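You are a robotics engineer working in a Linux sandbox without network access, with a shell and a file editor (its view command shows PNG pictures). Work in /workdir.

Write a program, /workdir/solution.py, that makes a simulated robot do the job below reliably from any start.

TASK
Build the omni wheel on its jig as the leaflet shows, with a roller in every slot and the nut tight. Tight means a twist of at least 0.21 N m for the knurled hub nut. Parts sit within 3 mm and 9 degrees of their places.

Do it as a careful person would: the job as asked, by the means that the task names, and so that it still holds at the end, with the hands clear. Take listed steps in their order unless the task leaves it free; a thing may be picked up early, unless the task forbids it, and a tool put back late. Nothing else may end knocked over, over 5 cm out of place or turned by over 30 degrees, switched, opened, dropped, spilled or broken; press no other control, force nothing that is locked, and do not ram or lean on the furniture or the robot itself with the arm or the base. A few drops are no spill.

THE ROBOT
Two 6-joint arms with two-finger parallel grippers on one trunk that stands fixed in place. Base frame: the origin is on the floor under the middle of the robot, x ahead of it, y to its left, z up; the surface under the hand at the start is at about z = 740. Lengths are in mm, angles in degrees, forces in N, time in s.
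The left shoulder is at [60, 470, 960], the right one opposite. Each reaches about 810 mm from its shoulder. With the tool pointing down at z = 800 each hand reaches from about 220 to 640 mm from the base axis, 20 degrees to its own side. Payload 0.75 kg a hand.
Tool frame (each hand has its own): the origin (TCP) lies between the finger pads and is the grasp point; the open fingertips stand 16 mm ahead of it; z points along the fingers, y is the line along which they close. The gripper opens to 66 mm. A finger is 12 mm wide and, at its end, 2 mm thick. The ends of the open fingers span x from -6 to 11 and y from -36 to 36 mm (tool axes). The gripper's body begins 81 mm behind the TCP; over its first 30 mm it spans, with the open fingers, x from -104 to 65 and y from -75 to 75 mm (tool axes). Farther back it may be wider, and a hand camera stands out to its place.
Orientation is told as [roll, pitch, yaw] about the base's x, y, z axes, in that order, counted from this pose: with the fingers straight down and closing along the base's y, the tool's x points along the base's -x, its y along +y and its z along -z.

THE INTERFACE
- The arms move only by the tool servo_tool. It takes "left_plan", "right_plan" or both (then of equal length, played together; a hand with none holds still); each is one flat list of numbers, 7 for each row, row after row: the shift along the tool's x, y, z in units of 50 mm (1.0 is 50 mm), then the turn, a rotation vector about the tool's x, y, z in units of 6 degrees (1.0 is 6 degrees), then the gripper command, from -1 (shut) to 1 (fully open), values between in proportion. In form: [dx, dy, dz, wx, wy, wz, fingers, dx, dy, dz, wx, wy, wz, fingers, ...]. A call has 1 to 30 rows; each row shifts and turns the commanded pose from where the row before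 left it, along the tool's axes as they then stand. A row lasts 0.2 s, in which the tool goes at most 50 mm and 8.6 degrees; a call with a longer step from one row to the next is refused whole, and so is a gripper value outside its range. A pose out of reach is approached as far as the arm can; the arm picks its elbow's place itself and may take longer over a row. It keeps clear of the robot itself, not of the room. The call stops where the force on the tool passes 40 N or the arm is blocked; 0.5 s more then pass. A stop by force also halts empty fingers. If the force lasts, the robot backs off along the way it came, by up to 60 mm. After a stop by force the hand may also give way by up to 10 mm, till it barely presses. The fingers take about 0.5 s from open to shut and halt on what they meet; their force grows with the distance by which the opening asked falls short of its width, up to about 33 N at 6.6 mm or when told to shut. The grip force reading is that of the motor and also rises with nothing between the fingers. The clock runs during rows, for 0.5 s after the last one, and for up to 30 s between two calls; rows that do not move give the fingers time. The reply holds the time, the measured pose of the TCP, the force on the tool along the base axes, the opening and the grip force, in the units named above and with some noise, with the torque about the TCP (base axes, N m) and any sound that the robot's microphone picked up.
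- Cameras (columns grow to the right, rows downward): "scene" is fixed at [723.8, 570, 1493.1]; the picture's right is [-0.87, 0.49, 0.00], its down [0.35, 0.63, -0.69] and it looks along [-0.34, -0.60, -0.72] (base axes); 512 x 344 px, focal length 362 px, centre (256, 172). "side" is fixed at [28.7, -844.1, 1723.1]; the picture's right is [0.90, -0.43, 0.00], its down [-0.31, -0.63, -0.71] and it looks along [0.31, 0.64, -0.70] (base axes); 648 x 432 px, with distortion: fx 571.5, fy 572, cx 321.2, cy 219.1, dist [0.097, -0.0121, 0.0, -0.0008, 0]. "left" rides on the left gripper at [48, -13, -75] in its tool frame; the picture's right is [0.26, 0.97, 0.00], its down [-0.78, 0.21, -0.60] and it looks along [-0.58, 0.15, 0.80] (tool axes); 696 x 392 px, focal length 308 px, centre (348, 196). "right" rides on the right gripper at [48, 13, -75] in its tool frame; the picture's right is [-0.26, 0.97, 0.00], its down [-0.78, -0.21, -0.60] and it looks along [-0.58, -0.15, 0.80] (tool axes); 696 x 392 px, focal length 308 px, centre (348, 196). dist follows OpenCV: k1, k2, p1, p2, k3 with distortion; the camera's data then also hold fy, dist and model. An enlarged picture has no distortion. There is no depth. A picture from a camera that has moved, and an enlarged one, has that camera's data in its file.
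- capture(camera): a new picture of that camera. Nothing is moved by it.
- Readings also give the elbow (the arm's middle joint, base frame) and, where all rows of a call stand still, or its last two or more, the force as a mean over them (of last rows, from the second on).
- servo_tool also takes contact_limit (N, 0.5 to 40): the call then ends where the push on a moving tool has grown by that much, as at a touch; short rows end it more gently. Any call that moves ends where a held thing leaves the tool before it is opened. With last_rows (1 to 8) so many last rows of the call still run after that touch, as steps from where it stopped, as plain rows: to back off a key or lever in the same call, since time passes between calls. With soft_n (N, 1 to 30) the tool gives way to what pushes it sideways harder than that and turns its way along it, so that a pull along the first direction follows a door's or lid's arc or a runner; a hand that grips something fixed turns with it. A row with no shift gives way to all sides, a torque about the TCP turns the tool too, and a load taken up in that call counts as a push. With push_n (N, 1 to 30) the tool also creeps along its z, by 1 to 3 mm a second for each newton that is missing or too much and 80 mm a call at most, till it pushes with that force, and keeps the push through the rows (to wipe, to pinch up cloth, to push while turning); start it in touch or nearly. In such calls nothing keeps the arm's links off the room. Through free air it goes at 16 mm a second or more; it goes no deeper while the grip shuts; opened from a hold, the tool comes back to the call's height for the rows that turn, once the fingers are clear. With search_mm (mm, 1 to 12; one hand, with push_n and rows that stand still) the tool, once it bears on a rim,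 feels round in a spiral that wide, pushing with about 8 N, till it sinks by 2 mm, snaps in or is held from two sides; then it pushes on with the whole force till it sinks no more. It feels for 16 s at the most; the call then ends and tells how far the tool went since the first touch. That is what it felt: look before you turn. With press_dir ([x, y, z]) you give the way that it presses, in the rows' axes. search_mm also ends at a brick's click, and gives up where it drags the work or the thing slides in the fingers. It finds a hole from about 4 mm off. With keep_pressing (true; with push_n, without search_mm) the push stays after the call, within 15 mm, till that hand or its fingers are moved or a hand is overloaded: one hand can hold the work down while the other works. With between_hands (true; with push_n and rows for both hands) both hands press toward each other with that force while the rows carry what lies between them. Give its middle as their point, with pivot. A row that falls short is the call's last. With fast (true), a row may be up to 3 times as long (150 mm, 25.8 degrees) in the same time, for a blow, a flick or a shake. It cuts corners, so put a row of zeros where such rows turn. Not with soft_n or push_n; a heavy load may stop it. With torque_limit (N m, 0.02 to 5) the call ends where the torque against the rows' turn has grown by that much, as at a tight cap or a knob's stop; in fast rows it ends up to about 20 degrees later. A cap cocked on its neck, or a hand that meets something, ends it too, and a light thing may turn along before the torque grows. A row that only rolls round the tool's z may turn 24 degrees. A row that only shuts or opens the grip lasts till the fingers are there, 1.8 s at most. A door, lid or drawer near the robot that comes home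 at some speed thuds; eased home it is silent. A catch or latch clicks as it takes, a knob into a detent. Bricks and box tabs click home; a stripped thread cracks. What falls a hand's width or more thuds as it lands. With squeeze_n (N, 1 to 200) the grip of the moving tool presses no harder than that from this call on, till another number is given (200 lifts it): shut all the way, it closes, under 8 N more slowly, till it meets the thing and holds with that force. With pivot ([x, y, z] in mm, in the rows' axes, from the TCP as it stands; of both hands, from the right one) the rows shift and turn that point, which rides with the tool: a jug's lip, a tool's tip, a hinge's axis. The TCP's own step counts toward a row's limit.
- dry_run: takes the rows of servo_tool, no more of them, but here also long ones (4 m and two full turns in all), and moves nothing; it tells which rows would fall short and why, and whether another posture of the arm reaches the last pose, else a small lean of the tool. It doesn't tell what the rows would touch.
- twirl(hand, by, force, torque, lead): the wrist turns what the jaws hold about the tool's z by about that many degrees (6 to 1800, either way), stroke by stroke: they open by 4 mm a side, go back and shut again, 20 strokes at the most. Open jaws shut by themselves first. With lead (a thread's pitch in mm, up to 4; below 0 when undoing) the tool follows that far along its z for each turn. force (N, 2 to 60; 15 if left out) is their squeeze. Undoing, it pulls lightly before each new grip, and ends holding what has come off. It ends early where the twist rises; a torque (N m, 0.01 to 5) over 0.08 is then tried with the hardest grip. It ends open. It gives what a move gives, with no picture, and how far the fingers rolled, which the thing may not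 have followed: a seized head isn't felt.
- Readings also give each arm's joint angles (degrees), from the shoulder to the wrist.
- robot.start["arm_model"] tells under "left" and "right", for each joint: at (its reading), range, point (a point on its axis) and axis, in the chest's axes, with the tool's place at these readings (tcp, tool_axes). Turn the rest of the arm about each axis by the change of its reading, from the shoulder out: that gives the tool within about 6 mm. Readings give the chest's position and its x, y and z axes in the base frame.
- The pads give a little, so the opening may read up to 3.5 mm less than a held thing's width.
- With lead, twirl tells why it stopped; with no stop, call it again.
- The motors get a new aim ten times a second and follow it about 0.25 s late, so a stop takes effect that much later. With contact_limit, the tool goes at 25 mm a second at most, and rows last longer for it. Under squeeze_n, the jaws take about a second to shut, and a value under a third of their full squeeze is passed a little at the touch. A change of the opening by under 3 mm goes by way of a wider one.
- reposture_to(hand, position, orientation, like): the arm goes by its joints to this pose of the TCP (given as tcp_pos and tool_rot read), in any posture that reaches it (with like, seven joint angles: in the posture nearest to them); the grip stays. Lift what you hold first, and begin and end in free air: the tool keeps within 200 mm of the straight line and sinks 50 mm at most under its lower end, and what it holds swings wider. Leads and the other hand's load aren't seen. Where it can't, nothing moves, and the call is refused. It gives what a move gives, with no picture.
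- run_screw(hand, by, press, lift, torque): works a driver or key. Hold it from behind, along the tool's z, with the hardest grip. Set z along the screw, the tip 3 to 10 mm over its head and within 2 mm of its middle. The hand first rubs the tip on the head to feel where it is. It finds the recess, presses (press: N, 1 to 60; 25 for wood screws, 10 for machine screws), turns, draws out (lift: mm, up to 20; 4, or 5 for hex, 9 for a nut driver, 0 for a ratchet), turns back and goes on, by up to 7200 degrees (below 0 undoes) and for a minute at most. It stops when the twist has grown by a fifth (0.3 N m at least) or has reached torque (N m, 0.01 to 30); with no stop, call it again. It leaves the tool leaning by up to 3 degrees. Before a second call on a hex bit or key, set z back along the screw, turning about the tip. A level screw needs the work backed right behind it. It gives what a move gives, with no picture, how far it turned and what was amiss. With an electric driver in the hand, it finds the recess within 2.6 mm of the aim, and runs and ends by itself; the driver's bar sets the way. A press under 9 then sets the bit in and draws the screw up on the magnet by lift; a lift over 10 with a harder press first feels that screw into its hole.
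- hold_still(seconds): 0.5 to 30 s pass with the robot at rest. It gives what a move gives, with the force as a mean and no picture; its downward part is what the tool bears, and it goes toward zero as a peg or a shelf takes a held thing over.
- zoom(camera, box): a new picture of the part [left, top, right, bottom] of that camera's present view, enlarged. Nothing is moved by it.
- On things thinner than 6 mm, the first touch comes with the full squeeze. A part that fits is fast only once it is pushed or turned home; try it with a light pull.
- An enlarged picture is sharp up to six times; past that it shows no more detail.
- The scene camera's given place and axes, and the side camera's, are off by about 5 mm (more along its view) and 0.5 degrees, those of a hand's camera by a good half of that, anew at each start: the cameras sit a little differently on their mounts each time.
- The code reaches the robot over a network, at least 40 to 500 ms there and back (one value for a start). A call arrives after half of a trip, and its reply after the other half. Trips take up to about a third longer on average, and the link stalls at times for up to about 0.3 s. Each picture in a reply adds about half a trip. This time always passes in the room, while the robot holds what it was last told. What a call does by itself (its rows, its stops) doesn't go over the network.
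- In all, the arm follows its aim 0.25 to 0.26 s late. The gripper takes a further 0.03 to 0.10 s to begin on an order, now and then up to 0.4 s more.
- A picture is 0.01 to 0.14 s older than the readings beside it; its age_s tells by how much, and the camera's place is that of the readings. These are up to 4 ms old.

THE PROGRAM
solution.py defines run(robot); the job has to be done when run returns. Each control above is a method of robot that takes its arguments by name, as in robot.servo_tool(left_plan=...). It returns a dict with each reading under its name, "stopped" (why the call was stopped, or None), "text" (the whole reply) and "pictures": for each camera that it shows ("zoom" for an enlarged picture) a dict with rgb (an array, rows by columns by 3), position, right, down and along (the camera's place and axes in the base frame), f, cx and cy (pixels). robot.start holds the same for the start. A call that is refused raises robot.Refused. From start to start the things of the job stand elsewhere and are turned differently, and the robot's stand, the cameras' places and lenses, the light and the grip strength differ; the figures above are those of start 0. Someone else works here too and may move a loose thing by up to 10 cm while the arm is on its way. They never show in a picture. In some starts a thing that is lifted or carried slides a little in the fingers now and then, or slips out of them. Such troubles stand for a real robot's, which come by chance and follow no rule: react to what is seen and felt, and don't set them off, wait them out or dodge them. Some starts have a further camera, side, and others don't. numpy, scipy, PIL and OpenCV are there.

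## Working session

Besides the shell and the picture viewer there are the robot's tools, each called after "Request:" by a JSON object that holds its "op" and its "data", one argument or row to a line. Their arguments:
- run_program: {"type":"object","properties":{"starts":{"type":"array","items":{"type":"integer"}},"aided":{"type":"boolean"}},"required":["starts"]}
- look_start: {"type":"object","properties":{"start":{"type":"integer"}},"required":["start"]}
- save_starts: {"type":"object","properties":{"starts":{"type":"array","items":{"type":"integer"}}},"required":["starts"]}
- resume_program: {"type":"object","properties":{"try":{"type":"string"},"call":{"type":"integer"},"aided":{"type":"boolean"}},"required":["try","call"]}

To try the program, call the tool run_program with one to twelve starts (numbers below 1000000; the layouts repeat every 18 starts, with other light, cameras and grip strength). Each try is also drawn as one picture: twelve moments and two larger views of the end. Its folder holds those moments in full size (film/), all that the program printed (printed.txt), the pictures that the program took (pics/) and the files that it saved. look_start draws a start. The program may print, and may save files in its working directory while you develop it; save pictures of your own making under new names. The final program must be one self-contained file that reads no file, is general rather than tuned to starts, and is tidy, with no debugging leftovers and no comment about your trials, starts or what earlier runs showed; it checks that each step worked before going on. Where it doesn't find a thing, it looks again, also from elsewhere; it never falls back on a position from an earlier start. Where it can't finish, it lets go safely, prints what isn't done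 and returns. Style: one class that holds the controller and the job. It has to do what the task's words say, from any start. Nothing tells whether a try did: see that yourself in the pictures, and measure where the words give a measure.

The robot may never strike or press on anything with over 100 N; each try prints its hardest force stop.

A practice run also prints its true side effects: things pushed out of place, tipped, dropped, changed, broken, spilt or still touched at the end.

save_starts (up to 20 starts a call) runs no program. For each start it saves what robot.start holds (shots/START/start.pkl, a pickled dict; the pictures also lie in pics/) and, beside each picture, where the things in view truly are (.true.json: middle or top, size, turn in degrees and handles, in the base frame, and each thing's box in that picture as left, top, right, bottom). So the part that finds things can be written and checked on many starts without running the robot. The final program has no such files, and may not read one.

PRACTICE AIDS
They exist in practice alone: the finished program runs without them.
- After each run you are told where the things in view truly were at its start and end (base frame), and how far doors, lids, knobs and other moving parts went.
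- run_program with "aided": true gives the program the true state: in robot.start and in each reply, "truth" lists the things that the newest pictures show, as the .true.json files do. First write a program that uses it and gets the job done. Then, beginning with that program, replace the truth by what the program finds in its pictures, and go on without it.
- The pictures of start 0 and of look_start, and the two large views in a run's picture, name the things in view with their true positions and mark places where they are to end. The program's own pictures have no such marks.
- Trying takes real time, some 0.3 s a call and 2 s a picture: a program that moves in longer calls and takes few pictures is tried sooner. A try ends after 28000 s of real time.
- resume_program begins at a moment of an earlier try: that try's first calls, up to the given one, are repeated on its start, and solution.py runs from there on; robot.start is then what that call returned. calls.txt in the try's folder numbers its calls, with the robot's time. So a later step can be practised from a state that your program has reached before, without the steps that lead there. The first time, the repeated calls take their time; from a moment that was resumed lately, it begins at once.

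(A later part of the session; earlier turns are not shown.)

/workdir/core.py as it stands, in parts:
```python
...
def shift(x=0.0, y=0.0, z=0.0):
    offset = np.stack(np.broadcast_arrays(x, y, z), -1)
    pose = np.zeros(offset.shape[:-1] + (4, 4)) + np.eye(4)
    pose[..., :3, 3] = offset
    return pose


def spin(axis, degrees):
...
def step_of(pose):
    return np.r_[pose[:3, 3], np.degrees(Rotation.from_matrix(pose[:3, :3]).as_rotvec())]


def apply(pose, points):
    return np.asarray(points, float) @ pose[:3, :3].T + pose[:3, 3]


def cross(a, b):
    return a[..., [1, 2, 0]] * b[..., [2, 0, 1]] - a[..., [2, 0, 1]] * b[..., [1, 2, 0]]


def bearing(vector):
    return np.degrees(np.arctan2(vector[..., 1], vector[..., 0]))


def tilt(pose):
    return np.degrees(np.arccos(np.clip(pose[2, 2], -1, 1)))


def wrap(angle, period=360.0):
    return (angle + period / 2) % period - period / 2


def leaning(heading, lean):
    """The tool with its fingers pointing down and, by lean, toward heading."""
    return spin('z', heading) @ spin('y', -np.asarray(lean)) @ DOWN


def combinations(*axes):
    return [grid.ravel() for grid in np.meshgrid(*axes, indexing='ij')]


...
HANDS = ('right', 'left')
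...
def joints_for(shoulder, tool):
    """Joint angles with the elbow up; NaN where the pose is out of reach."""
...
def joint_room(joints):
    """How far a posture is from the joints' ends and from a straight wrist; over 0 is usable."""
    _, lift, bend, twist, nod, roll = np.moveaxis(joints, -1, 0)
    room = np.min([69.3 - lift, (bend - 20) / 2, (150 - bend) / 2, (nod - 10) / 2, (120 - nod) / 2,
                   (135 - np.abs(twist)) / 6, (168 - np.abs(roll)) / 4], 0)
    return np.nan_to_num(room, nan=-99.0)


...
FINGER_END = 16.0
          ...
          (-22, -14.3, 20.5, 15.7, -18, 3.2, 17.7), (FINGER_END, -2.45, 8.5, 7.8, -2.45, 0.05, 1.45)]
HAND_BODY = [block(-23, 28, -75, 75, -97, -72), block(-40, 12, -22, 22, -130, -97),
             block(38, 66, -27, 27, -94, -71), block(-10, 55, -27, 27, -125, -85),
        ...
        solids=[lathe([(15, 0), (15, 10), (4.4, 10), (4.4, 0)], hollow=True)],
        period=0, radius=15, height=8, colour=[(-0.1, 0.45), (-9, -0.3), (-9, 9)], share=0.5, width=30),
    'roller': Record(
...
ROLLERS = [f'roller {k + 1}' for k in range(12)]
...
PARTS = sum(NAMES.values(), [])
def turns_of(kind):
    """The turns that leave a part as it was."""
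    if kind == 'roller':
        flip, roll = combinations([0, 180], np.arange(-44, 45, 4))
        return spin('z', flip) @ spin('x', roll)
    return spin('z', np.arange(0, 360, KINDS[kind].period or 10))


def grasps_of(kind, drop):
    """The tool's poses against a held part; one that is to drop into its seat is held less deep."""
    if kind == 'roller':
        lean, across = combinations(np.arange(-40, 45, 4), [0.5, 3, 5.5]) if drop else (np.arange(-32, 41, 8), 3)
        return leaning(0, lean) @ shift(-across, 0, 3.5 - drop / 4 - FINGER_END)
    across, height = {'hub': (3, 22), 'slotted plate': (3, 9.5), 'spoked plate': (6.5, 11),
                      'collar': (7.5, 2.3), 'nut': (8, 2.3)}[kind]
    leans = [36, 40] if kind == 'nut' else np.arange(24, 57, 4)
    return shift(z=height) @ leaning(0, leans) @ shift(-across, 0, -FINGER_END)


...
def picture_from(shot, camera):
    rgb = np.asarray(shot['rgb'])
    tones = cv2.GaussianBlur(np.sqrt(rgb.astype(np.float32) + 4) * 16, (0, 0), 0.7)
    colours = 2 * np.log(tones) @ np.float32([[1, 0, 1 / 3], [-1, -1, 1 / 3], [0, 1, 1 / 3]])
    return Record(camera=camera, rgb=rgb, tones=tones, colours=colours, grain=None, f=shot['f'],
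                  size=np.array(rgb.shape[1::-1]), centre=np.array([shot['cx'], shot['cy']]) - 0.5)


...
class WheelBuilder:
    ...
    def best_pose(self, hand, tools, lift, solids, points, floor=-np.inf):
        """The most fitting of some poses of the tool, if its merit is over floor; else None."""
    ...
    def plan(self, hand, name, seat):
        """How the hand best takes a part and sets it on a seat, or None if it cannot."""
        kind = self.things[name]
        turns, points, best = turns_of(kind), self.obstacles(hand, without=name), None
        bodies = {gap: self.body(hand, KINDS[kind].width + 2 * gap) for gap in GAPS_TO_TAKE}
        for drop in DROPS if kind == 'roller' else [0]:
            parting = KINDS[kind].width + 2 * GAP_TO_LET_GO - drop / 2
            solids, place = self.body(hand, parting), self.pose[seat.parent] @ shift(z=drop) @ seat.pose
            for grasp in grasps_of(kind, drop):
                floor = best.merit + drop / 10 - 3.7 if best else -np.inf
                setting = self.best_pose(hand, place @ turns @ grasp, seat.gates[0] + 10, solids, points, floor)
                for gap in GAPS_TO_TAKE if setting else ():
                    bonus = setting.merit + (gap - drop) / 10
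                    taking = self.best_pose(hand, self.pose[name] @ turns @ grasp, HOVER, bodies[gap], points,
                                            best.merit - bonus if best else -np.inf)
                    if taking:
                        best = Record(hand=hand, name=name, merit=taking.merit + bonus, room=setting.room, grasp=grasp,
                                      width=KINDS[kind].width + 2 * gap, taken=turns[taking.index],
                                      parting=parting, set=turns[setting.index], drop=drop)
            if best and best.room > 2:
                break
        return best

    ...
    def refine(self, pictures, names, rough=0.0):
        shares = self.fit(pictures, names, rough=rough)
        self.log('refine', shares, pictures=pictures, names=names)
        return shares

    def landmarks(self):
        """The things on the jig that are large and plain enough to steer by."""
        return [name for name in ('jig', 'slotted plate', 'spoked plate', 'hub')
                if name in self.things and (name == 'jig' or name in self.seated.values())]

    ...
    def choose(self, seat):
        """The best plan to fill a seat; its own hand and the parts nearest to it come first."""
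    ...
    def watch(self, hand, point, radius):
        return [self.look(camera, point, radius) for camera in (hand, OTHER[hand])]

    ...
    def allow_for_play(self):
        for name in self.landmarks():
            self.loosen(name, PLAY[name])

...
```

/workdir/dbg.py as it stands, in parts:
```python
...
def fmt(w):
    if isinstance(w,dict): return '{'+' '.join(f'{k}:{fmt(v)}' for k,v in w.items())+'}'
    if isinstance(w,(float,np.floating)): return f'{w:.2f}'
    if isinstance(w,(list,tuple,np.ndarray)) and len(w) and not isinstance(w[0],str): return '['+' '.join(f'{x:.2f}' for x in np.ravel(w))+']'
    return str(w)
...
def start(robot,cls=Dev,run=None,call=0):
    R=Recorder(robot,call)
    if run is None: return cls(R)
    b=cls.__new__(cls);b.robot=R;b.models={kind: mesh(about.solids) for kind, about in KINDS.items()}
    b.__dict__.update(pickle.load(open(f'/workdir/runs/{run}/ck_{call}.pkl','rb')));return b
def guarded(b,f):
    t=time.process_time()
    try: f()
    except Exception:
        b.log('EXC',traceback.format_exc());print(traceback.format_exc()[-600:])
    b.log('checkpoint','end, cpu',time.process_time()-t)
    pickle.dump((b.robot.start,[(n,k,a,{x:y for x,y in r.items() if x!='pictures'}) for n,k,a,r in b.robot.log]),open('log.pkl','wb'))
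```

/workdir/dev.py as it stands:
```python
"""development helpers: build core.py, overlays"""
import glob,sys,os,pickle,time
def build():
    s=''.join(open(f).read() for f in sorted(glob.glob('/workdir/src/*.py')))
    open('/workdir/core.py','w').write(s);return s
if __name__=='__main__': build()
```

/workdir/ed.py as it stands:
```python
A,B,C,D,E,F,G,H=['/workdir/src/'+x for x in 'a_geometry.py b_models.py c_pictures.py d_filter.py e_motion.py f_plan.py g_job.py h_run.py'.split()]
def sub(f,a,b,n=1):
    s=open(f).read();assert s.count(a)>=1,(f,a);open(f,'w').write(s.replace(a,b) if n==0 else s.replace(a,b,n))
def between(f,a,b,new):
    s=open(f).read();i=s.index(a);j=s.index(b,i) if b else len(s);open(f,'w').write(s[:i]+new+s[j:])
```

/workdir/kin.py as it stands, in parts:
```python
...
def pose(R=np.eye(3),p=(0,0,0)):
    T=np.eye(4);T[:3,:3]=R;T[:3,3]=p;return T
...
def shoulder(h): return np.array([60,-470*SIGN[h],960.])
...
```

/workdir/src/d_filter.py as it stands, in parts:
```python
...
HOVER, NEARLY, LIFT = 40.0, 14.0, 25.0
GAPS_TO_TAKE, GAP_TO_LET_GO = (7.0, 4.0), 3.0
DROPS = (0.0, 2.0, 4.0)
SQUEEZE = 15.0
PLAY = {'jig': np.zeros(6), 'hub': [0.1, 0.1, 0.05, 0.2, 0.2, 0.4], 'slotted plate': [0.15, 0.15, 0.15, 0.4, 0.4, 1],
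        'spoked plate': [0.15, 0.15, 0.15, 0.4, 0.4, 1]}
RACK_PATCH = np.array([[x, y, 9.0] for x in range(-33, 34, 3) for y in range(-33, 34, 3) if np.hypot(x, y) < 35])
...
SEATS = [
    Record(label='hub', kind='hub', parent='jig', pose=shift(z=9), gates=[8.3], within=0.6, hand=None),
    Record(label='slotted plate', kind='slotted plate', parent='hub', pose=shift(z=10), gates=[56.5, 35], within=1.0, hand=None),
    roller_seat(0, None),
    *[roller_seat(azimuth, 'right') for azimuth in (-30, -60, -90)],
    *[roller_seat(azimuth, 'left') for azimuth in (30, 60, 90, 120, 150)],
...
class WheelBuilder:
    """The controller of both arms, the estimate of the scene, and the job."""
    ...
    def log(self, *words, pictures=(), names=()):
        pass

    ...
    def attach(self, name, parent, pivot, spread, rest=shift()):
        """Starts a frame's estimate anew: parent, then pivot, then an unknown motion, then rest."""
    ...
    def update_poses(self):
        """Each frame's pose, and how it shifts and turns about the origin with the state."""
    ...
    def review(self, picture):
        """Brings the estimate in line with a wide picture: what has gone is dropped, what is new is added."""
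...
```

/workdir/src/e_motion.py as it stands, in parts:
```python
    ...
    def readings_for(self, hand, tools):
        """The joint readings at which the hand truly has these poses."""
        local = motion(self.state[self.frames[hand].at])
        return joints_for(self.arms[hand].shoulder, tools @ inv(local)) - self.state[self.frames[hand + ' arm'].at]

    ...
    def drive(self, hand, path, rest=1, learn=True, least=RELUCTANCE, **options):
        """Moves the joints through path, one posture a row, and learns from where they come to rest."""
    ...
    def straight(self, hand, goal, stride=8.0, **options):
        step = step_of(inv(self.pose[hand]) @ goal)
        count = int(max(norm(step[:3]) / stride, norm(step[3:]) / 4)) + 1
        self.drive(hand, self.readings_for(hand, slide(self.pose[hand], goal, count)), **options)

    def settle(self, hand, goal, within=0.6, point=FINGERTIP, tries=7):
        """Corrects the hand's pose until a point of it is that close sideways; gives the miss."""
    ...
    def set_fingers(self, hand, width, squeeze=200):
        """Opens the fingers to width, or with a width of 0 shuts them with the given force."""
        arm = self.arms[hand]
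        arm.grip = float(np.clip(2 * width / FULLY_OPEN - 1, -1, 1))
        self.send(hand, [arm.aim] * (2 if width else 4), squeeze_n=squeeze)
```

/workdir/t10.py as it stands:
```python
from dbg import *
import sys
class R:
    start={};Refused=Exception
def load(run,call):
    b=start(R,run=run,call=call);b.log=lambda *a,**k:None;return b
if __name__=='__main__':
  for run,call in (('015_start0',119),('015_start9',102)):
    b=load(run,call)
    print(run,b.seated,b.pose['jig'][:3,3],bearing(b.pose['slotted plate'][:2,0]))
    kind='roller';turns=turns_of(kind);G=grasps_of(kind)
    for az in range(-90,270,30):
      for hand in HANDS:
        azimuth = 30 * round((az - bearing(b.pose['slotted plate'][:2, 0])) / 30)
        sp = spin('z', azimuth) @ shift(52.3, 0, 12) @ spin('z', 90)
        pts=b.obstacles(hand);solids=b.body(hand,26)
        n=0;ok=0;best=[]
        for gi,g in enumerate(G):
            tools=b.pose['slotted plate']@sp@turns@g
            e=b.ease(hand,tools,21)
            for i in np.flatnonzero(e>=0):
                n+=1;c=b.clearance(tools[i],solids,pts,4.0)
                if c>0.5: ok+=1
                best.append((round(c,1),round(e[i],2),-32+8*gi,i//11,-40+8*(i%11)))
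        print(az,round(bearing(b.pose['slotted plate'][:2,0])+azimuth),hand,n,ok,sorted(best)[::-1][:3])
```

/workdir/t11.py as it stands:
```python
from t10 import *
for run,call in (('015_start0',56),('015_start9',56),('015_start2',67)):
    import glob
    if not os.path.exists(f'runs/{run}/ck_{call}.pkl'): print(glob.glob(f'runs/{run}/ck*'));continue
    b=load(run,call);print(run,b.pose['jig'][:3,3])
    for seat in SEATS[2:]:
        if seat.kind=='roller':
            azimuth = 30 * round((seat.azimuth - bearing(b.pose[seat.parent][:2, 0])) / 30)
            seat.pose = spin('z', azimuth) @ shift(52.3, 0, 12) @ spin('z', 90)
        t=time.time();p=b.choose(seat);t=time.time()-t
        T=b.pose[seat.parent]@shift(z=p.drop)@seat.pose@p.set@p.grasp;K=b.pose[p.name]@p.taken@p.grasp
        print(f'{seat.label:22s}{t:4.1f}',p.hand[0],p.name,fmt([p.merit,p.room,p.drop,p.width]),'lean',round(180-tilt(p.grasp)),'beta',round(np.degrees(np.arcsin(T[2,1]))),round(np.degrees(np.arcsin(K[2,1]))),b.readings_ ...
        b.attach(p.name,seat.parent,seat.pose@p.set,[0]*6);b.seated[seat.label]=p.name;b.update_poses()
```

View /workdir/v/a.jpg

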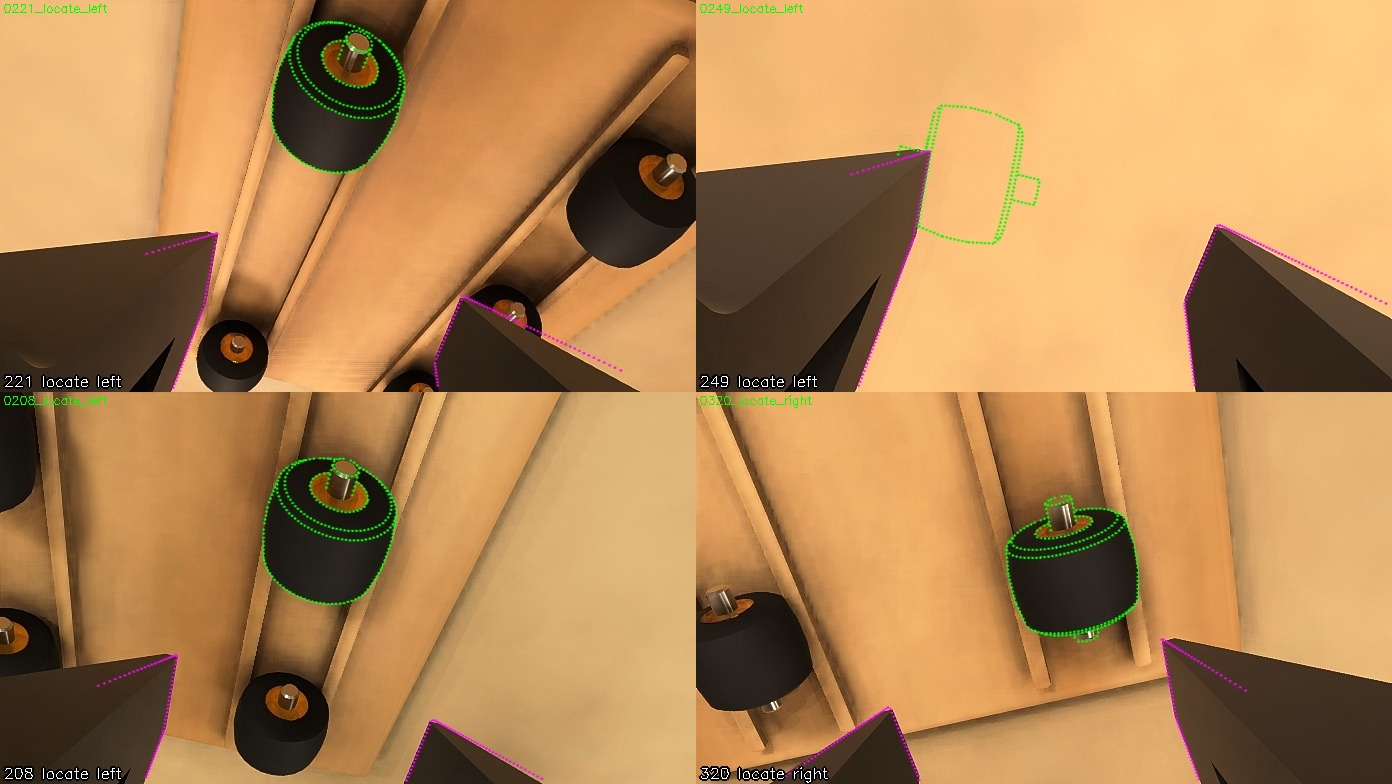

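```bash
cd /workdir && cat > e1.py <<'E'
from ed import *
between(B,"    if kind == 'roller':\n        lean, across","    across, height =","""    if kind == 'roller':
        lean, side = combinations(np.arange(-40, 45, 4), [-1, 0, 1]) if drop else (np.arange(-32, 41, 8), None)
        across = 3 + 2.5 * (side if drop else np.clip(lean / 30, -1, 1))
        overhang = np.maximum(*np.subtract.outer(PAD[:2, 0], across) * np.sin(np.radians(lean)))
        depth = (4 - overhang) / np.cos(np.radians(lean)) - drop / 8
        return (leaning(0, lean) @ shift(-across, 0, depth - FINGER_END))[depth > 1.5]
""")
sub(B,"HAND_BODY = [","PAD = np.array([[x, y, FINGER_END] for y in (-10, 10) for x in (-2.45, 8.5)])\nHAND_BODY = [")
sub(F,"""                for gap in GAPS_TO_TAKE if setting else ():
                    bonus = setting.merit + (gap - drop) / 10
                    taking = self.best_pose(hand, self.pose[name] @ turns @ grasp, HOVER, bodies[gap], points,
                                            best.merit - bonus if best else -np.inf)
""","""                tools = self.pose[name] @ turns @ grasp
                lowest = (tools[:, 2, :3] @ PAD.T).min(1) + tools[:, 2, 3] - self.pose[name][2, 3]
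                above_rails = np.flatnonzero((lowest > -5) | (kind != 'roller'))
                for gap in GAPS_TO_TAKE if setting else ():
                    bonus = setting.merit + (gap - drop) / 10
                    taking = self.best_pose(hand, tools[above_rails], HOVER, bodies[gap], points,
                                            best.merit - bonus if best else -np.inf)
""")
sub(F,"taken=turns[taking.index]","taken=turns[above_rails[taking.index]]")
sub(B,"colour=[(-0.1, 0.45), (-9, -0.3), (-9, 9)], share=0.5","colour=[(-0.1, 0.45), (-9, -0.3), (-9, 9)], share=0.33")
E
python3 e1.py && python3 dev.py && OMP_NUM_THREADS=1 python3 t11.py 2>&1 | cut -c1-190; cat > t15.py <<'E'
from t10 import *
b=load('016_start0',423)
for jx,jy in ((552,0),(579,0),(579,30),(579,-30)):
  for lean in (36,40,44,48,52):
    H=shift(jx,jy,749);g=shift(2.5,0,55)@leaning(0,lean)@shift(-8.5,0,-16)
    hs=np.arange(-30,120,1.);J=joints_for(b.arms['right'].shoulder,H@spin('z',hs)@g)
    out=[]
    for q3 in (36,40,44,48):
        ok=(joint_room(J)>0.5)&(J[:,2]>q3);out.append((int(ok.sum())))
    print(jx,jy,lean,out,'min nod',np.nanmin(J[:,4]).round(),'max q2',J[(J[:,2]>44),1].max().round(),'max q3',np.nanmax(J[:,2]).round())
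E
python3 t15.py; grep -h "^.. plan\|^.. checkpoint" runs/016_start0/log.txt | head -3; python3 - <<'E'
import json,glob
for k in range(18):
    f=glob.glob(f'/workdir/shots/{k}/pics/*scene.true.json')
    if k==0: print(open(f[0]).read()[:600])
E
```

```text
015_start0 [559.13   0.15 740.92]
roller at 0 degrees    1.5 r roller 4 [4.44 2.45 4.00 34.00] lean 36 beta 28 0 [ 36.4  66.1  43.1  27.9  28.8 100. ] [ 33.  44.  90. -18.  77. -21.]
roller at -30 degrees  0.1 r roller 2 [5.41 3.42 0.00 34.00] lean 40 beta 0 0 [ 34.7  64.   45.2  27.2  34.2 -40.7] [ 46.  31. 121. -71.  39. 137.]
roller at -60 degrees  0.2 r roller 5 [5.90 3.94 0.00 34.00] lean 32 beta 0 0 [40.8 59.  52.  -9.8 35.4 18.6] [   4.   27.  123.   68.   27. -118.]
roller at -90 degrees  0.2 r roller 6 [6.11 4.00 0.00 34.00] lean 16 beta -12 0 [  40.8   60.    46.7   -2.3   51.2 -134.8] [ 26.  42.  85. -10.  64. -31.]
roller at 30 degrees   0.2 l roller 11 [5.17 3.42 0.00 34.00] lean 40 beta 0 0 [-34.7  64.6  44.2 -27.2  35.7  42.6] [-21.  34. 112. -43.  59. 144.]
roller at 60 degrees   0.2 l roller 8 [5.93 4.00 0.00 34.00] lean 32 beta -4 0 [-39.5  58.8  52.7   2.8  34.5 -12. ] [ -50.   29.  118.   44.   47. -136.]
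roller at 90 degrees   0.2 l roller 7 [6.10 4.00 0.00 34.00] lean 24 beta 4 0 [-44.6  60.4  47.4  17.8  51.4 126.5] [-14.  32. 108. -24.  54. -41.]
roller at 120 degrees  0.3 l roller 12 [6.23 4.00 0.00 34.00] lean 0 beta 16 0 [-40.6  60.4  45.5  -5.8  57.5 112.1] [-40.  31. 107.   0.  41. -87.]
roller at 150 degrees  0.2 l roller 9 [6.23 4.00 0.00 34.00] lean 0 beta -16 0 [ -45.6   59.7   46.9    5.3   56.3 -107.5] [-34.  31. 106.   0.  42. -79.]
roller at 240 degrees  0.2 r roller 1 [6.13 4.00 0.00 34.00] lean 0 beta -16 0 [  40.6   60.3   45.3    5.9   57.  -110.1] [ 31.  35.  97.   0.  46. -31.]
roller at 210 degrees  0.2 r roller 3 [6.19 4.00 0.00 34.00] lean 0 beta 16 0 [ 45.7  59.7  46.6  -5.3  55.9 109.7] [ 26.  40.  87.   0.  50. -37.]
roller at 180 degrees  1.4 l roller 10 [6.03 4.00 0.00 34.00] lean 16 beta -12 0 [ -45.5   59.4   48.1   -3.4   51.  -131.9] [-36.  32. 106.  24.  42.  75.]
spoked plate           0.1 r spoked plate [6.37 4.00 0.00 46.00] lean 32 beta 0 0 [ 45.9  60.8  44.9 -12.5  41.6  24.3] [ 19.  54.  67.  26.  31. -43.]
collar                 0.3 r collar [5.87 2.19 0.00 44.00] lean 32 beta 0 0 [ 45.9  59.7  44.9 -12.3  42.5  23.8] [ 65.  51.  73. -37.  36.  73.]
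nut                    0.1 r nut [6.31 4.00 0.00 44.00] lean 36 beta 0 0 [ 38.1  58.3  45.   24.8  45.1 -42.6] [ 54.  48.  83. -50.  36.  93.]
['runs/015_start9/ck_18.pkl', 'runs/015_start9/ck_80.pkl', 'runs/015_start9/ck_102.pkl', 'runs/015_start9/ck_40.pkl', 'runs/015_start9/ck_61.pkl']
015_start2 [566.35   1.85 739.6 ]
roller at 0 degrees    1.2 r roller 3 [4.17 1.90 4.00 34.00] lean 36 beta 32 0 [35.2 66.3 43.6 31.9 27.7 94.2] [18. 49. 78. 15. 88. 14.]
roller at -30 degrees  0.2 r roller 5 [4.98 3.42 0.00 34.00] lean 40 beta 0 0 [ 32.8  66.8  39.3  30.1  40.4 -42.8] [ 37.  35. 111. -47.  55. 137.]
roller at -60 degrees  0.1 r roller 2 [5.54 4.00 0.00 34.00] lean 32 beta 4 0 [37.6 60.1 49.7  1.8 38.1  9.6] [ 41.  23. 132. -90.  19. 126.]
roller at -90 degrees  0.2 r roller 4 [6.08 4.00 0.00 34.00] lean 24 beta 8 0 [ 41.3  60.   47.7 -10.1  50.   49.6] [ 35.  35. 102. -31.  45. 106.]
roller at 30 degrees   0.1 l roller 7 [4.83 2.17 0.00 34.00] lean 32 beta -8 0 [ -37.3   66.7   37.5   -8.    42.5 -151.1] [-18.  49.  77. -10.  85. -13.]
roller at 60 degrees   0.2 l roller 9 [5.75 4.00 0.00 34.00] lean 32 beta -4 0 [-39.1  59.3  51.6   2.4  36.1 -12.1] [ -43.   39.   97.   32.   63. -135.]
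roller at 90 degrees   0.2 l roller 10 [6.07 4.00 0.00 34.00] lean 24 beta 8 0 [-43.2  58.7  51.   14.5  47.5 127.1] [-46.  39.  93.  23.  62.  46.]
roller at 120 degrees  0.2 l roller 12 [6.18 4.00 0.00 34.00] lean 0 beta 20 0 [-39.7  57.7  51.7  -8.8  51.2 114.3] [-22.  37.  94.  -1.  49. -92.]
roller at 150 degrees  0.1 l roller 8 [6.22 4.00 0.00 34.00] lean 0 beta -16 0 [ -45.2   60.6   45.1    4.6   58.1 -107.4] [-28.  38.  91.  -1.  50. -23.]
roller at 240 degrees  0.2 r roller 6 [6.12 4.00 0.00 34.00] lean 8 beta 16 0 [40.9 59.6 46.9  0.  55.9 73.4] [  15.   37.   94.   13.   53. -115.]
roller at 210 degrees  0.2 r roller 1 [6.15 4.00 0.00 34.00] lean 0 beta 16 0 [ 43.8  61.1  43.7  -1.5  59.8 105.7] [ 30.  36.  95.   4.  49. -99.]
roller at 180 degrees  1.1 l roller 11 [6.07 4.00 0.00 34.00] lean 16 beta -12 0 [ -45.1   60.3   46.3   -4.    52.8 -131.9] [-41.  44.  81.  16.  62.  57.]
spoked plate           0.1 r spoked plate [6.32 4.00 0.00 46.00] lean 36 beta 0 0 [ 38.   60.3  47.4  23.   40.2 -33.7] [ 31.  58.  60. -32.  39.  61.]
collar                 0.3 l collar [5.83 2.07 0.00 44.00] lean 32 beta 0 0 [-43.6  59.9  44.5   2.7  42.9  -5.2] [-61.  52.  73.  39.  51. -95.]
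nut                    0.1 r nut [6.31 4.00 0.00 44.00] lean 36 beta 0 0 [ 38.   57.6  46.4  21.6  43.5 -31.7] [ 44.  49.  79. -44.  34.  81.]
552 0 36 [75, 68, 59, 47] min nod 35.0 max q2 60.0 max q3 54.0
552 0 40 [85, 80, 73, 64] min nod 27.0 max q2 61.0 max q3 60.0
552 0 44 [93, 88, 82, 75] min nod 19.0 max q2 62.0 max q3 66.0
552 0 48 [98, 94, 88, 83] min nod 12.0 max q2 63.0 max q3 70.0
552 0 52 [84, 80, 75, 70] min nod 5.0 max q2 64.0 max q3 74.0
18 checkpoint hub
18 plan right hub 6.32 4.00 0 30.00 [43.69 42.71 89.23 -52.14 30.43 89.05]
48 checkpoint slotted plate
{"time_s": 0.0, "things": [{"name": "hexagon hub", "centre": [530.0, -151.0, 773.0], "size": [32.0, 28.0, 67.0], "yaw": -61.0, "tilt": 0, "foot_top_z": [740.0, 807.0], "box": [185, 156, 196, 177]}, {"name": "slotted plate", "centre": [632.0, 239.0, 748.0], "size": [118.0, 118.0, 16.0], "yaw": -87.0, "tilt": 0, "foot_top_z": [740.0, 756.0], "box": [188, 278, 245, 336]}, {"name": "spoked plate", "centre": [648.0, -215.0, 750.0], "size": [118.0, 118.0, 20.0], "yaw": -104.0, "tilt": 0, "foot_top_z": [740.0, 760.0], "box": [122, 158, 165, 190]}, {"name": "clamp collar", "centre": [387.0, 38.0, 744.Traceback (most recent call last):
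  File "/workdir/t15.py", line 10, in <module>
    print(jx,jy,lean,out,'min nod',np.nanmin(J[:,4]).round(),'max q2',J[(J[:,2]>44),1].max().round(),'max q3',np.nanmax(J[:,2]).round())
                                                                      ~~~~~~~~~~~~~~~~~~~~^^
    return umr_maximum(a, axis, None, out, keepdims, initial, where)
ValueError: zero-size array to reduction operation maximum which has no identity
```

```bash
cd /workdir && sed -i "s/,'max q2',J\[(J\[:,2\]>44),1\].max().round()//; s/for lean in (36,40,44,48,52)/for lean in (40,44,48,52,56,60)/; s/,(579,30),(579,-30)/,(566,0)/" t15.py && python3 t15.py; cat > t11.py <<'E'
from t10 import *
for run,call,dx,dy,yaw in (('015_start0',56,20,0,0),('015_start0',56,20,0,15),('015_start2',67,13,10,-8)):
    b=load(run,call);f=b.frames['jig'];f.pivot=shift(dx,dy)@f.pivot@spin('z',yaw);b.update_poses();print(run,b.pose['jig'][:3,3],bearing(b.pose['slotted plate'][:2,0]))
    for seat in SEATS[2:]:
        if seat.kind=='roller':
            azimuth = 30 * round((seat.azimuth - bearing(b.pose[seat.parent][:2, 0])) / 30)
            seat.pose = spin('z', azimuth) @ shift(52.3, 0, 12) @ spin('z', 90)
        t=time.time()
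        try: p=b.choose(seat)
        except b.Setback as e: print(seat.label,e);continue
        t=time.time()-t
        T=b.pose[seat.parent]@shift(z=p.drop)@seat.pose@p.set@p.grasp;K=b.pose[p.name]@p.taken@p.grasp
        if p.merit<5.6: print(f'{seat.label:22s}{t:4.1f}',p.hand[0],p.name,fmt([p.merit,p.room,p.drop,p.width]),'lean',round(180-tilt(p.grasp)),'beta',round(np.degrees(np.arcsin(T[2,1]))),b.readings_for(p.hand,T).round(1),b.readings_for(p.hand,K).round())
        b.attach(p.name,seat.parent,seat.pose@p.set,[0]*6);b.seated[seat.label]=p.name;b.update_poses()
E
OMP_NUM_THREADS=1 python3 t11.py 2>&1 | cut -c1-190; grep -h "recognise jig" runs/01*/log.txt | awk '{print $4,$5}' | sort | uniq | head -30
```

```text
552 0 40 [85, 80, 73, 64] min nod 27.0 max q3 60.0
552 0 44 [93, 88, 82, 75] min nod 19.0 max q3 66.0
552 0 48 [98, 94, 88, 83] min nod 12.0 max q3 70.0
552 0 52 [84, 80, 75, 70] min nod 5.0 max q3 74.0
552 0 56 [84, 81, 77, 72] min nod 2.0 max q3 77.0
552 0 60 [88, 87, 83, 78] min nod 9.0 max q3 79.0
579 0 40 [60, 53, 42, 27] min nod 32.0 max q3 50.0
579 0 44 [72, 66, 59, 49] min nod 24.0 max q3 57.0
579 0 48 [80, 75, 69, 62] min nod 16.0 max q3 62.0
579 0 52 [74, 69, 64, 58] min nod 9.0 max q3 66.0
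579 0 56 [70, 67, 62, 56] min nod 2.0 max q3 69.0
579 0 60 [72, 72, 68, 62] min nod 5.0 max q3 72.0
566 0 40 [73, 67, 59, 49] min nod 29.0 max q3 56.0
566 0 44 [83, 77, 71, 63] min nod 21.0 max q3 61.0
566 0 48 [89, 85, 79, 73] min nod 14.0 max q3 66.0
566 0 52 [78, 74, 70, 64] min nod 7.0 max q3 70.0
566 0 56 [77, 73, 69, 63] min nod 0.0 max q3 73.0
566 0 60 [82, 81, 77, 72] min nod 7.0 max q3 76.0
015_start0 [579.13   0.15 740.89] -30.441059143288662
roller at 0 degrees no roller can be reached
roller at -30 degrees  0.2 r roller 4 [4.52 2.75 0.00 34.00] lean 40 beta -4 [ 34.6  68.3  36.6  21.1  36.2 -37.5] [   5.   25.  136.   96.   31. -148.]
roller at 30 degrees   0.1 l roller 11 [4.46 2.05 0.00 34.00] lean 40 beta 8 [-35.6  67.   39.5 -17.4  33.4  38.6] [-21.  34. 112. -43.  59. 144.]
015_start0 [583.25  -7.44 740.89] -15.441147812586461
roller at 0 degrees    2.9 l roller 11 [4.22 3.31 4.00 34.00] lean 40 beta 28 [-37.7  67.7  40.9 -14.8  23.4  59. ] [ -62.   33.  116.   47.   55. -144.]
roller at -30 degrees  0.5 r roller 4 [4.66 3.04 4.00 34.00] lean 40 beta 24 [ 35.3  65.3  45.3  22.1  23.7 117.1] [ 34.  46.  87. -19.  81. -20.]
roller at 30 degrees   0.1 l roller 8 [5.23 4.00 0.00 34.00] lean 40 beta -4 [-35.6  65.6  42.3 -16.5  32.4  18.9] [-13.  35. 111. -41.  60. 144.]
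015_start2 [580.87  13.93 739.56] -37.329203061526286
roller at 0 degrees no roller can be reached
roller at -30 degrees  0.1 r roller 3 [4.33 2.75 0.00 34.00] lean 40 beta -4 [ 35.4  67.6  37.7  15.8  36.  -25.8] [  36.   24.  137. -121.   27.  155.]
roller at -60 degrees  0.1 r roller 5 [5.59 4.00 0.00 34.00] lean 32 beta 12 [36.9 62.4 45.9  6.  38.  16.6] [ 33.  32. 112. -41.  49. 128.]
roller at 30 degrees   0.1 l roller 7 [3.82 2.05 0.00 34.00] lean 40 beta 8 [-33.1  68.5  36.6 -26.1  39.1  52.4] [ -33.   25.  136.  127.   24. -155.]
roller at 60 degrees   0.2 l roller 9 [5.58 4.00 0.00 34.00] lean 32 beta -4 [-35.7  63.   44.1  -7.3  40.2   5. ] [ -43.   39.   97.   32.   63. -135.]
[548.00 -12.00]
[558.00 -32.00]
[578.00 -10.00]
[582.00 -8.00]
[590.00 12.00]
```

```bash
cd /workdir && cat > t16.py <<'E'
from dbg import *
class R:
    Refused=Exception
out={}
for k in range(18):
    R.start=pickle.load(open(f'shots/{k}/start.pkl','rb'));b=WheelBuilder(R)
    for cam in ('scene','right','left'):
        p=picture_from(R.start['pictures'][cam],cam);b.review(p)
    import json
    tr=json.load(open(glob.glob(f'shots/{k}/pics/*scene.true.json')[0]))['things'] if (glob:=__import__('glob')) else 0
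    e=[b.pose[n][:2,3]-np.array(t['centre'][:2]) for t in tr for n,m in (('slotted plate','slotted plate'),('spoked plate','spoked plate')) if t['name']==m and n in b.things]
    e=np.mean(e,0) if e else np.zeros(2)
    J=b.pose.get('jig');out[k]=None if J is None else (*(J[:2,3]-e),wrap(bearing(J[:2,0]),180))
    print(k,fmt(out[k]),e,len(b.things),[n for n in PARTS if n not in b.things and not n.startswith('roller')],flush=True)
pickle.dump(out,open('v/jigs.pkl','wb'))
E
OMP_NUM_THREADS=1 python3 t16.py
```

```text
0 [564.63 1.20 89.70] [-3.46 -0.95] 18 []
1 [564.83 -0.72 -89.94] [-4.03  0.49] 16 []
2 [565.17 -0.96 -89.75] [0.29 1.83] 16 []
3 [564.71 -0.76 -89.97] [-2.15 -0.63] 17 []
4 [565.79 -0.70 -89.84] [-1.23  0.66] 17 []
5 [565.00 1.26 89.19] [0.99 3.86] 18 []
6 [563.32 0.09 89.24] [-0.04 -0.51] 15 []
7 [564.73 0.05 89.84] [-0.57  2.66] 16 []
8 [565.17 0.29 89.33] [-2.16  3.54] 17 ['nut']
9 [564.49 -1.87 -89.60] [-5.17 -1.49] 15 ['hub']
10 [564.11 -2.10 -89.42] [0.14 4.69] 18 []
11 [565.92 -0.42 -89.43] [-2.79  4.36] 18 []
12 [564.78 0.82 89.45] [ 2.81 -3.15] 17 []
13 [565.58 -0.38 -89.65] [2.63 0.48] 18 []
14 [567.87 0.68 89.61] [-11.37   0.73] 16 ['hub']
15 [564.92 -0.59 -89.47] [-4.29 -0.29] 17 []
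16 [561.75 1.41 89.80] [-0.7   8.76] 16 []
17 [565.80 2.83 -89.90] [ 2.57 -8.52] 18 []
```

```bash
cd /workdir && python3 - <<'E'
from ed import *
sub(D,"DROPS = (0.0, 2.0, 4.0)","DROPS = (0.0, 2.0, 4.0, 6.0)")
E
python3 dev.py; cat > t17.py <<'E'
from t10 import *
for run,call in (('015_start0',56),('015_start2',67),('016_start9',None)):
  if call is None:
    import re;call=int(re.search(r'(\d+) checkpoint roller at 0',open(f'runs/{run}/log.txt').read()).group(1))
  for dx in (0,8,16,24):
    b=load(run,call);f=b.frames['jig'];f.pivot=shift(dx,0)@f.pivot;b.update_poses()
    seat=SEATS[2];seat.pose = spin('z', 30 * round((seat.azimuth - bearing(b.pose[seat.parent][:2, 0])) / 30)) @ shift(52.3, 0, 12) @ spin('z', 90)
    for hand in HANDS:
        seat.hand=hand;names=sorted([n for n in ROLLERS if n in b.things],key=lambda name: norm(b.pose[name][:2, 3] - b.arms[hand].shoulder[:2]))
        t=time.time();p=b.plan(hand,names[0],seat);t=time.time()-t
        if p is None: print(run,dx,hand,'-');continue
        T=b.pose[seat.parent]@shift(z=p.drop)@seat.pose@p.set@p.grasp
        print(run,dx,f'{t:4.1f}',p.hand[0],fmt([p.merit,p.room,p.drop,p.width]),'lean',round(180-tilt(p.grasp)),'beta',round(np.degrees(np.arcsin(T[2,1]))),b.readings_for(p.hand,T).round(1),b.state[b.frames[hand+' arm'].at][1:3])
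E
OMP_NUM_THREADS=1 python3 t17.py
```

```text
015_start0 0  0.7 r [4.44 2.45 4.00 34.00] lean 36 beta 28 [ 36.4  66.1  43.1  27.9  28.8 100. ] [ 0.08 -0.06]
015_start0 0  0.8 l [4.36 3.31 4.00 34.00] lean 40 beta 28 [-35.6  66.5  43.4 -37.8  29.6  91.2] [-0.15  0.17]
015_start0 8  0.7 r [4.54 3.52 6.00 34.00] lean 36 beta 32 [36.5 65.9 44.3 27.7 24.6 97.6] [ 0.08 -0.06]
015_start0 8  0.5 l [4.04 3.31 4.00 34.00] lean 40 beta 28 [-35.2  68.8  38.7 -35.8  31.9  89. ] [-0.15  0.17]
015_start0 16  0.5 r [4.28 3.52 6.00 34.00] lean 36 beta 32 [36.1 68.1 39.7 26.3 27.  99.1] [ 0.08 -0.06]
015_start0 16  0.6 l [3.76 2.37 6.00 34.00] lean 36 beta -32 [-36.   68.7  38.8 -27.1  28.5 -96.4] [-0.15  0.17]
015_start0 24  0.3 r [3.65 1.82 6.00 34.00] lean 36 beta 36 [36.2 68.4 40.5 26.2 22.7 96.6] [ 0.08 -0.06]
015_start0 24  0.4 l [3.04 0.86 6.00 34.00] lean 36 beta -36 [-36.1  68.9  39.7 -27.4  24.2 -93.6] [-0.15  0.17]
015_start2 0  0.7 r [4.56 3.47 6.00 34.00] lean 36 beta 32 [35.2 66.  43.8 31.8 27.8 94.3] [ 0.54 -0.59]
015_start2 0  0.8 l [4.07 1.92 6.00 34.00] lean 36 beta -32 [-36.5  64.9  46.5 -29.6  25.1 -94.5] [ 0.25 -0.3 ]
015_start2 8  0.5 r [4.28 3.47 6.00 34.00] lean 36 beta 32 [34.7 68.3 39.1 30.3 30.2 95.8] [ 0.54 -0.59]
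015_start2 8  0.7 l [3.87 1.92 6.00 34.00] lean 36 beta -32 [-36.1  67.1  42.1 -28.1  27.3 -96. ] [ 0.25 -0.3 ]
015_start2 16  0.4 r [3.66 1.82 6.00 34.00] lean 36 beta 36 [34.8 68.6 40.  30.5 25.9 93.1] [ 0.54 -0.59]
015_start2 16  0.5 l [3.31 0.85 6.00 34.00] lean 36 beta -36 [-36.2  67.4  42.8 -28.3  23.1 -93.3] [ 0.25 -0.3 ]
015_start2 24 right -
015_start2 24 left -
016_start9 0  0.6 r [4.18 3.32 6.00 34.00] lean 36 beta 33 [35.9 67.7 40.8 26.4 30.7 98.4] [-0.12 -0.35]
016_start9 0  0.8 l [3.90 1.77 6.00 34.00] lean 36 beta -33 [-37.5  67.4  42.2 -24.2  28.5 -95.8] [-0.57 -0.47]
016_start9 8  0.5 r [3.60 1.82 6.00 34.00] lean 36 beta 37 [36.  68.  41.5 26.3 26.5 96. ] [-0.12 -0.35]
016_start9 8  0.5 l [3.37 0.80 6.00 34.00] lean 36 beta -37 [-37.6  67.7  43.  -24.7  24.2 -92.9] [-0.57 -0.47]
016_start9 16 right -
016_start9 16 left -
016_start9 24 right -
016_start9 24 left -
```

```bash
cd /workdir && cat > src/g_nut.py <<'E'

    # --------------------------------------------------------------------------------- the nut

    def nut_height(self):
        return (inv(self.pose['hub']) @ self.pose['nut'])[2, 3]

    def round_stud(self, headings, heights, grasp):
        return self.pose['hub'] @ shift(z=heights) @ spin('z', headings) @ grasp

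    def stroke_for(self, hand, grasps):
        """The grasp with which the hand swings farthest round the stud, and the swing's two ends."""
        headings = np.arange(-90, 91) + bearing(self.pose['hub'][:3, 3] - self.arms[hand].shoulder) - bearing(self.pose['hub'][:3, 0])
        strokes = []
        for grasp in grasps:
            joints = np.array([self.readings_for(hand, self.round_stud(headings, z, grasp)) for z in (NUT_HOME, NUT_START)])
            fine = ((joint_room(joints) > 2) & (joints[..., 2] > 42)).all(0)
            if fine[90]:
                ends = np.flatnonzero(~fine)
                strokes.append(Record(grasp=grasp, first=headings[ends[ends > 90].min() - 1], last=headings[ends[ends < 90].max() + 1]))
        if not strokes:
            raise self.Setback(f'the {hand} hand cannot turn the nut')
        return max(strokes, key=lambda stroke: stroke.first - stroke.last)

    def swing(self, hand, grasp, headings, heights, stride=5.0, **options):
        """Takes the hand round the stud, from the first heading and height to the second."""
        count = int(abs(headings[1] - headings[0]) / stride) + 2
        time = np.linspace(0, 1, count + 1)[1:]
        time = (time + time ** 2 * (3 - 2 * time)) / 2
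        tools = self.round_stud(np.interp(time, [0, 1], headings), np.interp(time, [0, 1], heights), grasp)
        self.drive(hand, self.readings_for(hand, tools), **options)

    def twist(self, hand):
        """The reading of the torque against a clockwise turn round the stud, in N m."""
        lever = (self.pose[hand][:3, 3] - self.pose['hub'][:3, 3]) / 1000
        return self.reply[hand + '_wrist_torque'][2] + cross(lever, np.array(self.reply[hand + '_contact_force']))[2]

    def see_nut(self, hand, height):
        """Measures how high the nut stands on the stud."""
        self.allow_for_play()
        self.attach('nut', 'hub', shift(z=height), [0.3, 0.3, 1.5, 1, 1, 0])
        pictures = self.watch(hand, apply(self.pose['hub'], [0, 0, 45]), 45)
        shares = self.refine(pictures, self.landmarks() + ['nut'], rough=1.0)
        self.log('nut', height, self.nut_height(), self.state[self.frames['hub'].at])
        return shares['nut']

    def start_nut(self, hand):
        """Turns the held nut back and then into the thread, and lets go of it."""
        grasp = inv(self.pose['nut']) @ self.pose[hand]
        heading = bearing((inv(self.pose['hub']) @ self.pose['nut'])[:2, 0])
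        stroke = self.stroke_for(hand, [grasp])
        heights = [NUT_START - 1.5] * 2
        self.swing(hand, grasp, [stroke.first + wrap(heading - stroke.first), stroke.first], heights, learn=False)
        self.swing(hand, grasp, [stroke.first, stroke.last], heights, learn=False)
        self.log('started', self.twist(hand))
        self.set_fingers(hand, NUT_PARTING)
        self.attach('nut', 'hub', shift(z=NUT_START), np.zeros(6))
        self.update_poses()
        return stroke.last

    def grip_nut(self, hand, tool, within, squeeze):
        """Shuts the fingers on the nut, and on nothing else."""
        for _ in range(4):
            self.settle(hand, tool, within, PAD[1] * [1, 0, 1], tries=5)
            self.set_fingers(hand, 0, squeeze)
            miss = apply(self.pose[hand], PAD[1] * [1, 0, 1]) - apply(tool, PAD[1] * [1, 0, 1])
            self.log('grip', miss, self.arms[hand].width, self.reply[hand + '_grip_force'], self.twist(hand))
            if 25.5 < self.arms[hand].width < 30.3 and norm(miss) < 5:
                return miss[2]
            self.set_fingers(hand, NUT_PARTING)
            self.see_nut(hand, self.nut_height())
        raise self.Setback('the fingers do not take the nut')
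E
python3 - <<'E'
import sys;sys.path.insert(0,'/workdir')
from ed import *
sub(D,"SQUEEZE = 15.0\n","SQUEEZE = 15.0\nNUT_START, NUT_HOME, NUT_PARTING, PITCH = 65.5, 53.5, 40.0, 1.25\n")
E
python3 dev.py
cat > nutexp.py <<'E'
from dbg import *
class Exp(Dev):
    def info(s,tag,hand,goal):
        r=s.reply;e=apply(s.pose[hand],(8.5,0,16))-apply(goal,(8.5,0,16))
        s.log(tag,'e',e,'yaw',step_of(s.pose[hand]@inv(goal))[5],'F',r[hand+'_contact_force'],'M',s.twist(hand),'w',r[hand+'_width'],r[hand+'_grip_force'],{k:v for k,v in r.items() if 'sound' in k or k=='stopped' and v})
    def screw(s,plan):
        hand=plan.hand;heading=s.start_nut(hand)
        st=s.stroke_for(hand,[shift(x=2.5)@leaning(0,lean)@shift(-8.5,0,-FINGER_END) for lean in (42,44,46,48)])
        s.log('stroke',st.first,st.last,180-tilt(st.grasp))
        z=NUT_START;level=max(z-4,NUT_HOME+0.5)
        s.straight(hand,s.round_stud(heading,level,st.grasp),stride=4)
        for k in range(70):
            level=max(z-4,NUT_HOME+0.5)
            s.swing(hand,st.grasp,[heading,st.first],[level]*2,stride=7);s.info(f'back{k}',hand,s.round_stud(st.first,level,st.grasp))
            if k<3 or k%5==0 or z<55: s.see_nut(hand,z);z=s.nut_height()
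            if z<54.3: s.st,s.hand=st,hand;s.log('checkpoint','nearly');return
            dz=s.grip_nut(hand,s.round_stud(st.first,level,st.grasp),1.0 if k<3 else 1.6,SQUEEZE)
            lv=level+min(dz,1)-1
            s.swing(hand,st.grasp,[st.first,st.last],[lv,lv-0.3],learn=False);s.info(f'turn{k}',hand,s.round_stud(st.last,lv,st.grasp))
            z-=PITCH*(st.first-st.last)/360;heading=st.last
            s.set_fingers(hand,NUT_PARTING)
E
cat > solution.py <<'E'
import sys,os;sys.path.insert(0,'/workdir')
from nutexp import *
def run(robot):
    b=start(robot,Exp,run='016_start0',call=423)
    guarded(b,b.build)
E
```

```text
(no output)
```

Request:
{"op": "resume_program", "data": {
  "try": "016_start0",
  "call": 423,
  "aided": true
}}

```text
start 0: the program ran to its end; ended at 1674 s after 420 calls; force stops 0; side effects: none; picture: runs/019_start0/film.png
truly, at the start (base frame, mm): hexagon hub middle [530.0, -151.0, 773.0], turned -61.0 degrees; slotted plate middle [632.0, 239.0, 748.0], turned -87.0 degrees; spoked plate middle [648.0, -215.0, 750.0], turned -104.0 degrees; clamp collar middle [387.0, 38.0, 744.0], turned -128.0 degrees; rubber roller middle [393.0, 314.0, 756.0], turned -130.0 degrees; rubber roller middle [363.0, 277.0, 756.0], turned -130.0 degrees; rubber roller middle [332.0, 240.0, 756.0], turned -130.0 degrees; rubber roller middle [437.0, 278.0, 756.0], turned -130.0 degrees; rubber roller middle [406.0, 241.0, 756.0], turned -130.0 degrees; rubber roller middle [375.0, 204.0, 756.0], turned -130.0 degrees; rubber roller middle [445.0, -241.0, 756.0], turned -116.0 degrees; rubber roller middle [424.0, -285.0, 756.0], turned -116.0 degrees; rubber roller middle [403.0, -328.0, 756.0], turned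 -116.0 degrees; rubber roller middle [495.0, -266.0, 756.0], turned -116.0 degrees; rubber roller middle [474.0, -309.0, 756.0], turned -116.0 degrees; rubber roller middle [454.0, -352.0, 756.0], turned -116.0 degrees
truly, at the end (base frame, mm): hexagon hub middle [565.0, 0.0, 782.0], turned -32.0 degrees; slotted plate middle [565.0, 0.0, 767.0], turned -158.0 degrees; spoked plate middle [565.0, 1.0, 785.0], turned -128.0 degrees; clamp collar middle [565.0, 0.0, 799.0], turned 81.0 degrees; rubber roller middle [572.0, 51.0, 771.0], turned 172.0 degrees; rubber roller middle [597.0, 42.0, 771.0], turned 142.0 degrees; rubber roller middle [613.0, 20.0, 771.0], turned 111.0 degrees; rubber roller middle [513.0, 8.0, 771.0], turned 82.0 degrees; rubber roller middle [524.0, 32.0, 771.0], turned -128.0 degrees; rubber roller middle [545.0, 48.0, 771.0], turned 22.0 degrees; rubber roller middle [533.0, -41.0, 771.0], turned -38.0 degrees; rubber roller middle [607.0, -32.0, 771.0], turned 53.0 degrees; rubber roller middle [616.0, -7.0, 771.0], turned 82.0 degrees; rubber roller middle [517.0, -19.0, 771.0], turned 112.0 degrees; rubber roller middle [557.0, -52.0, 771.0], turned 171.0 degrees; rubber roller middle [585.0, -48.0, 771.0], turned -158.0 degrees
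```

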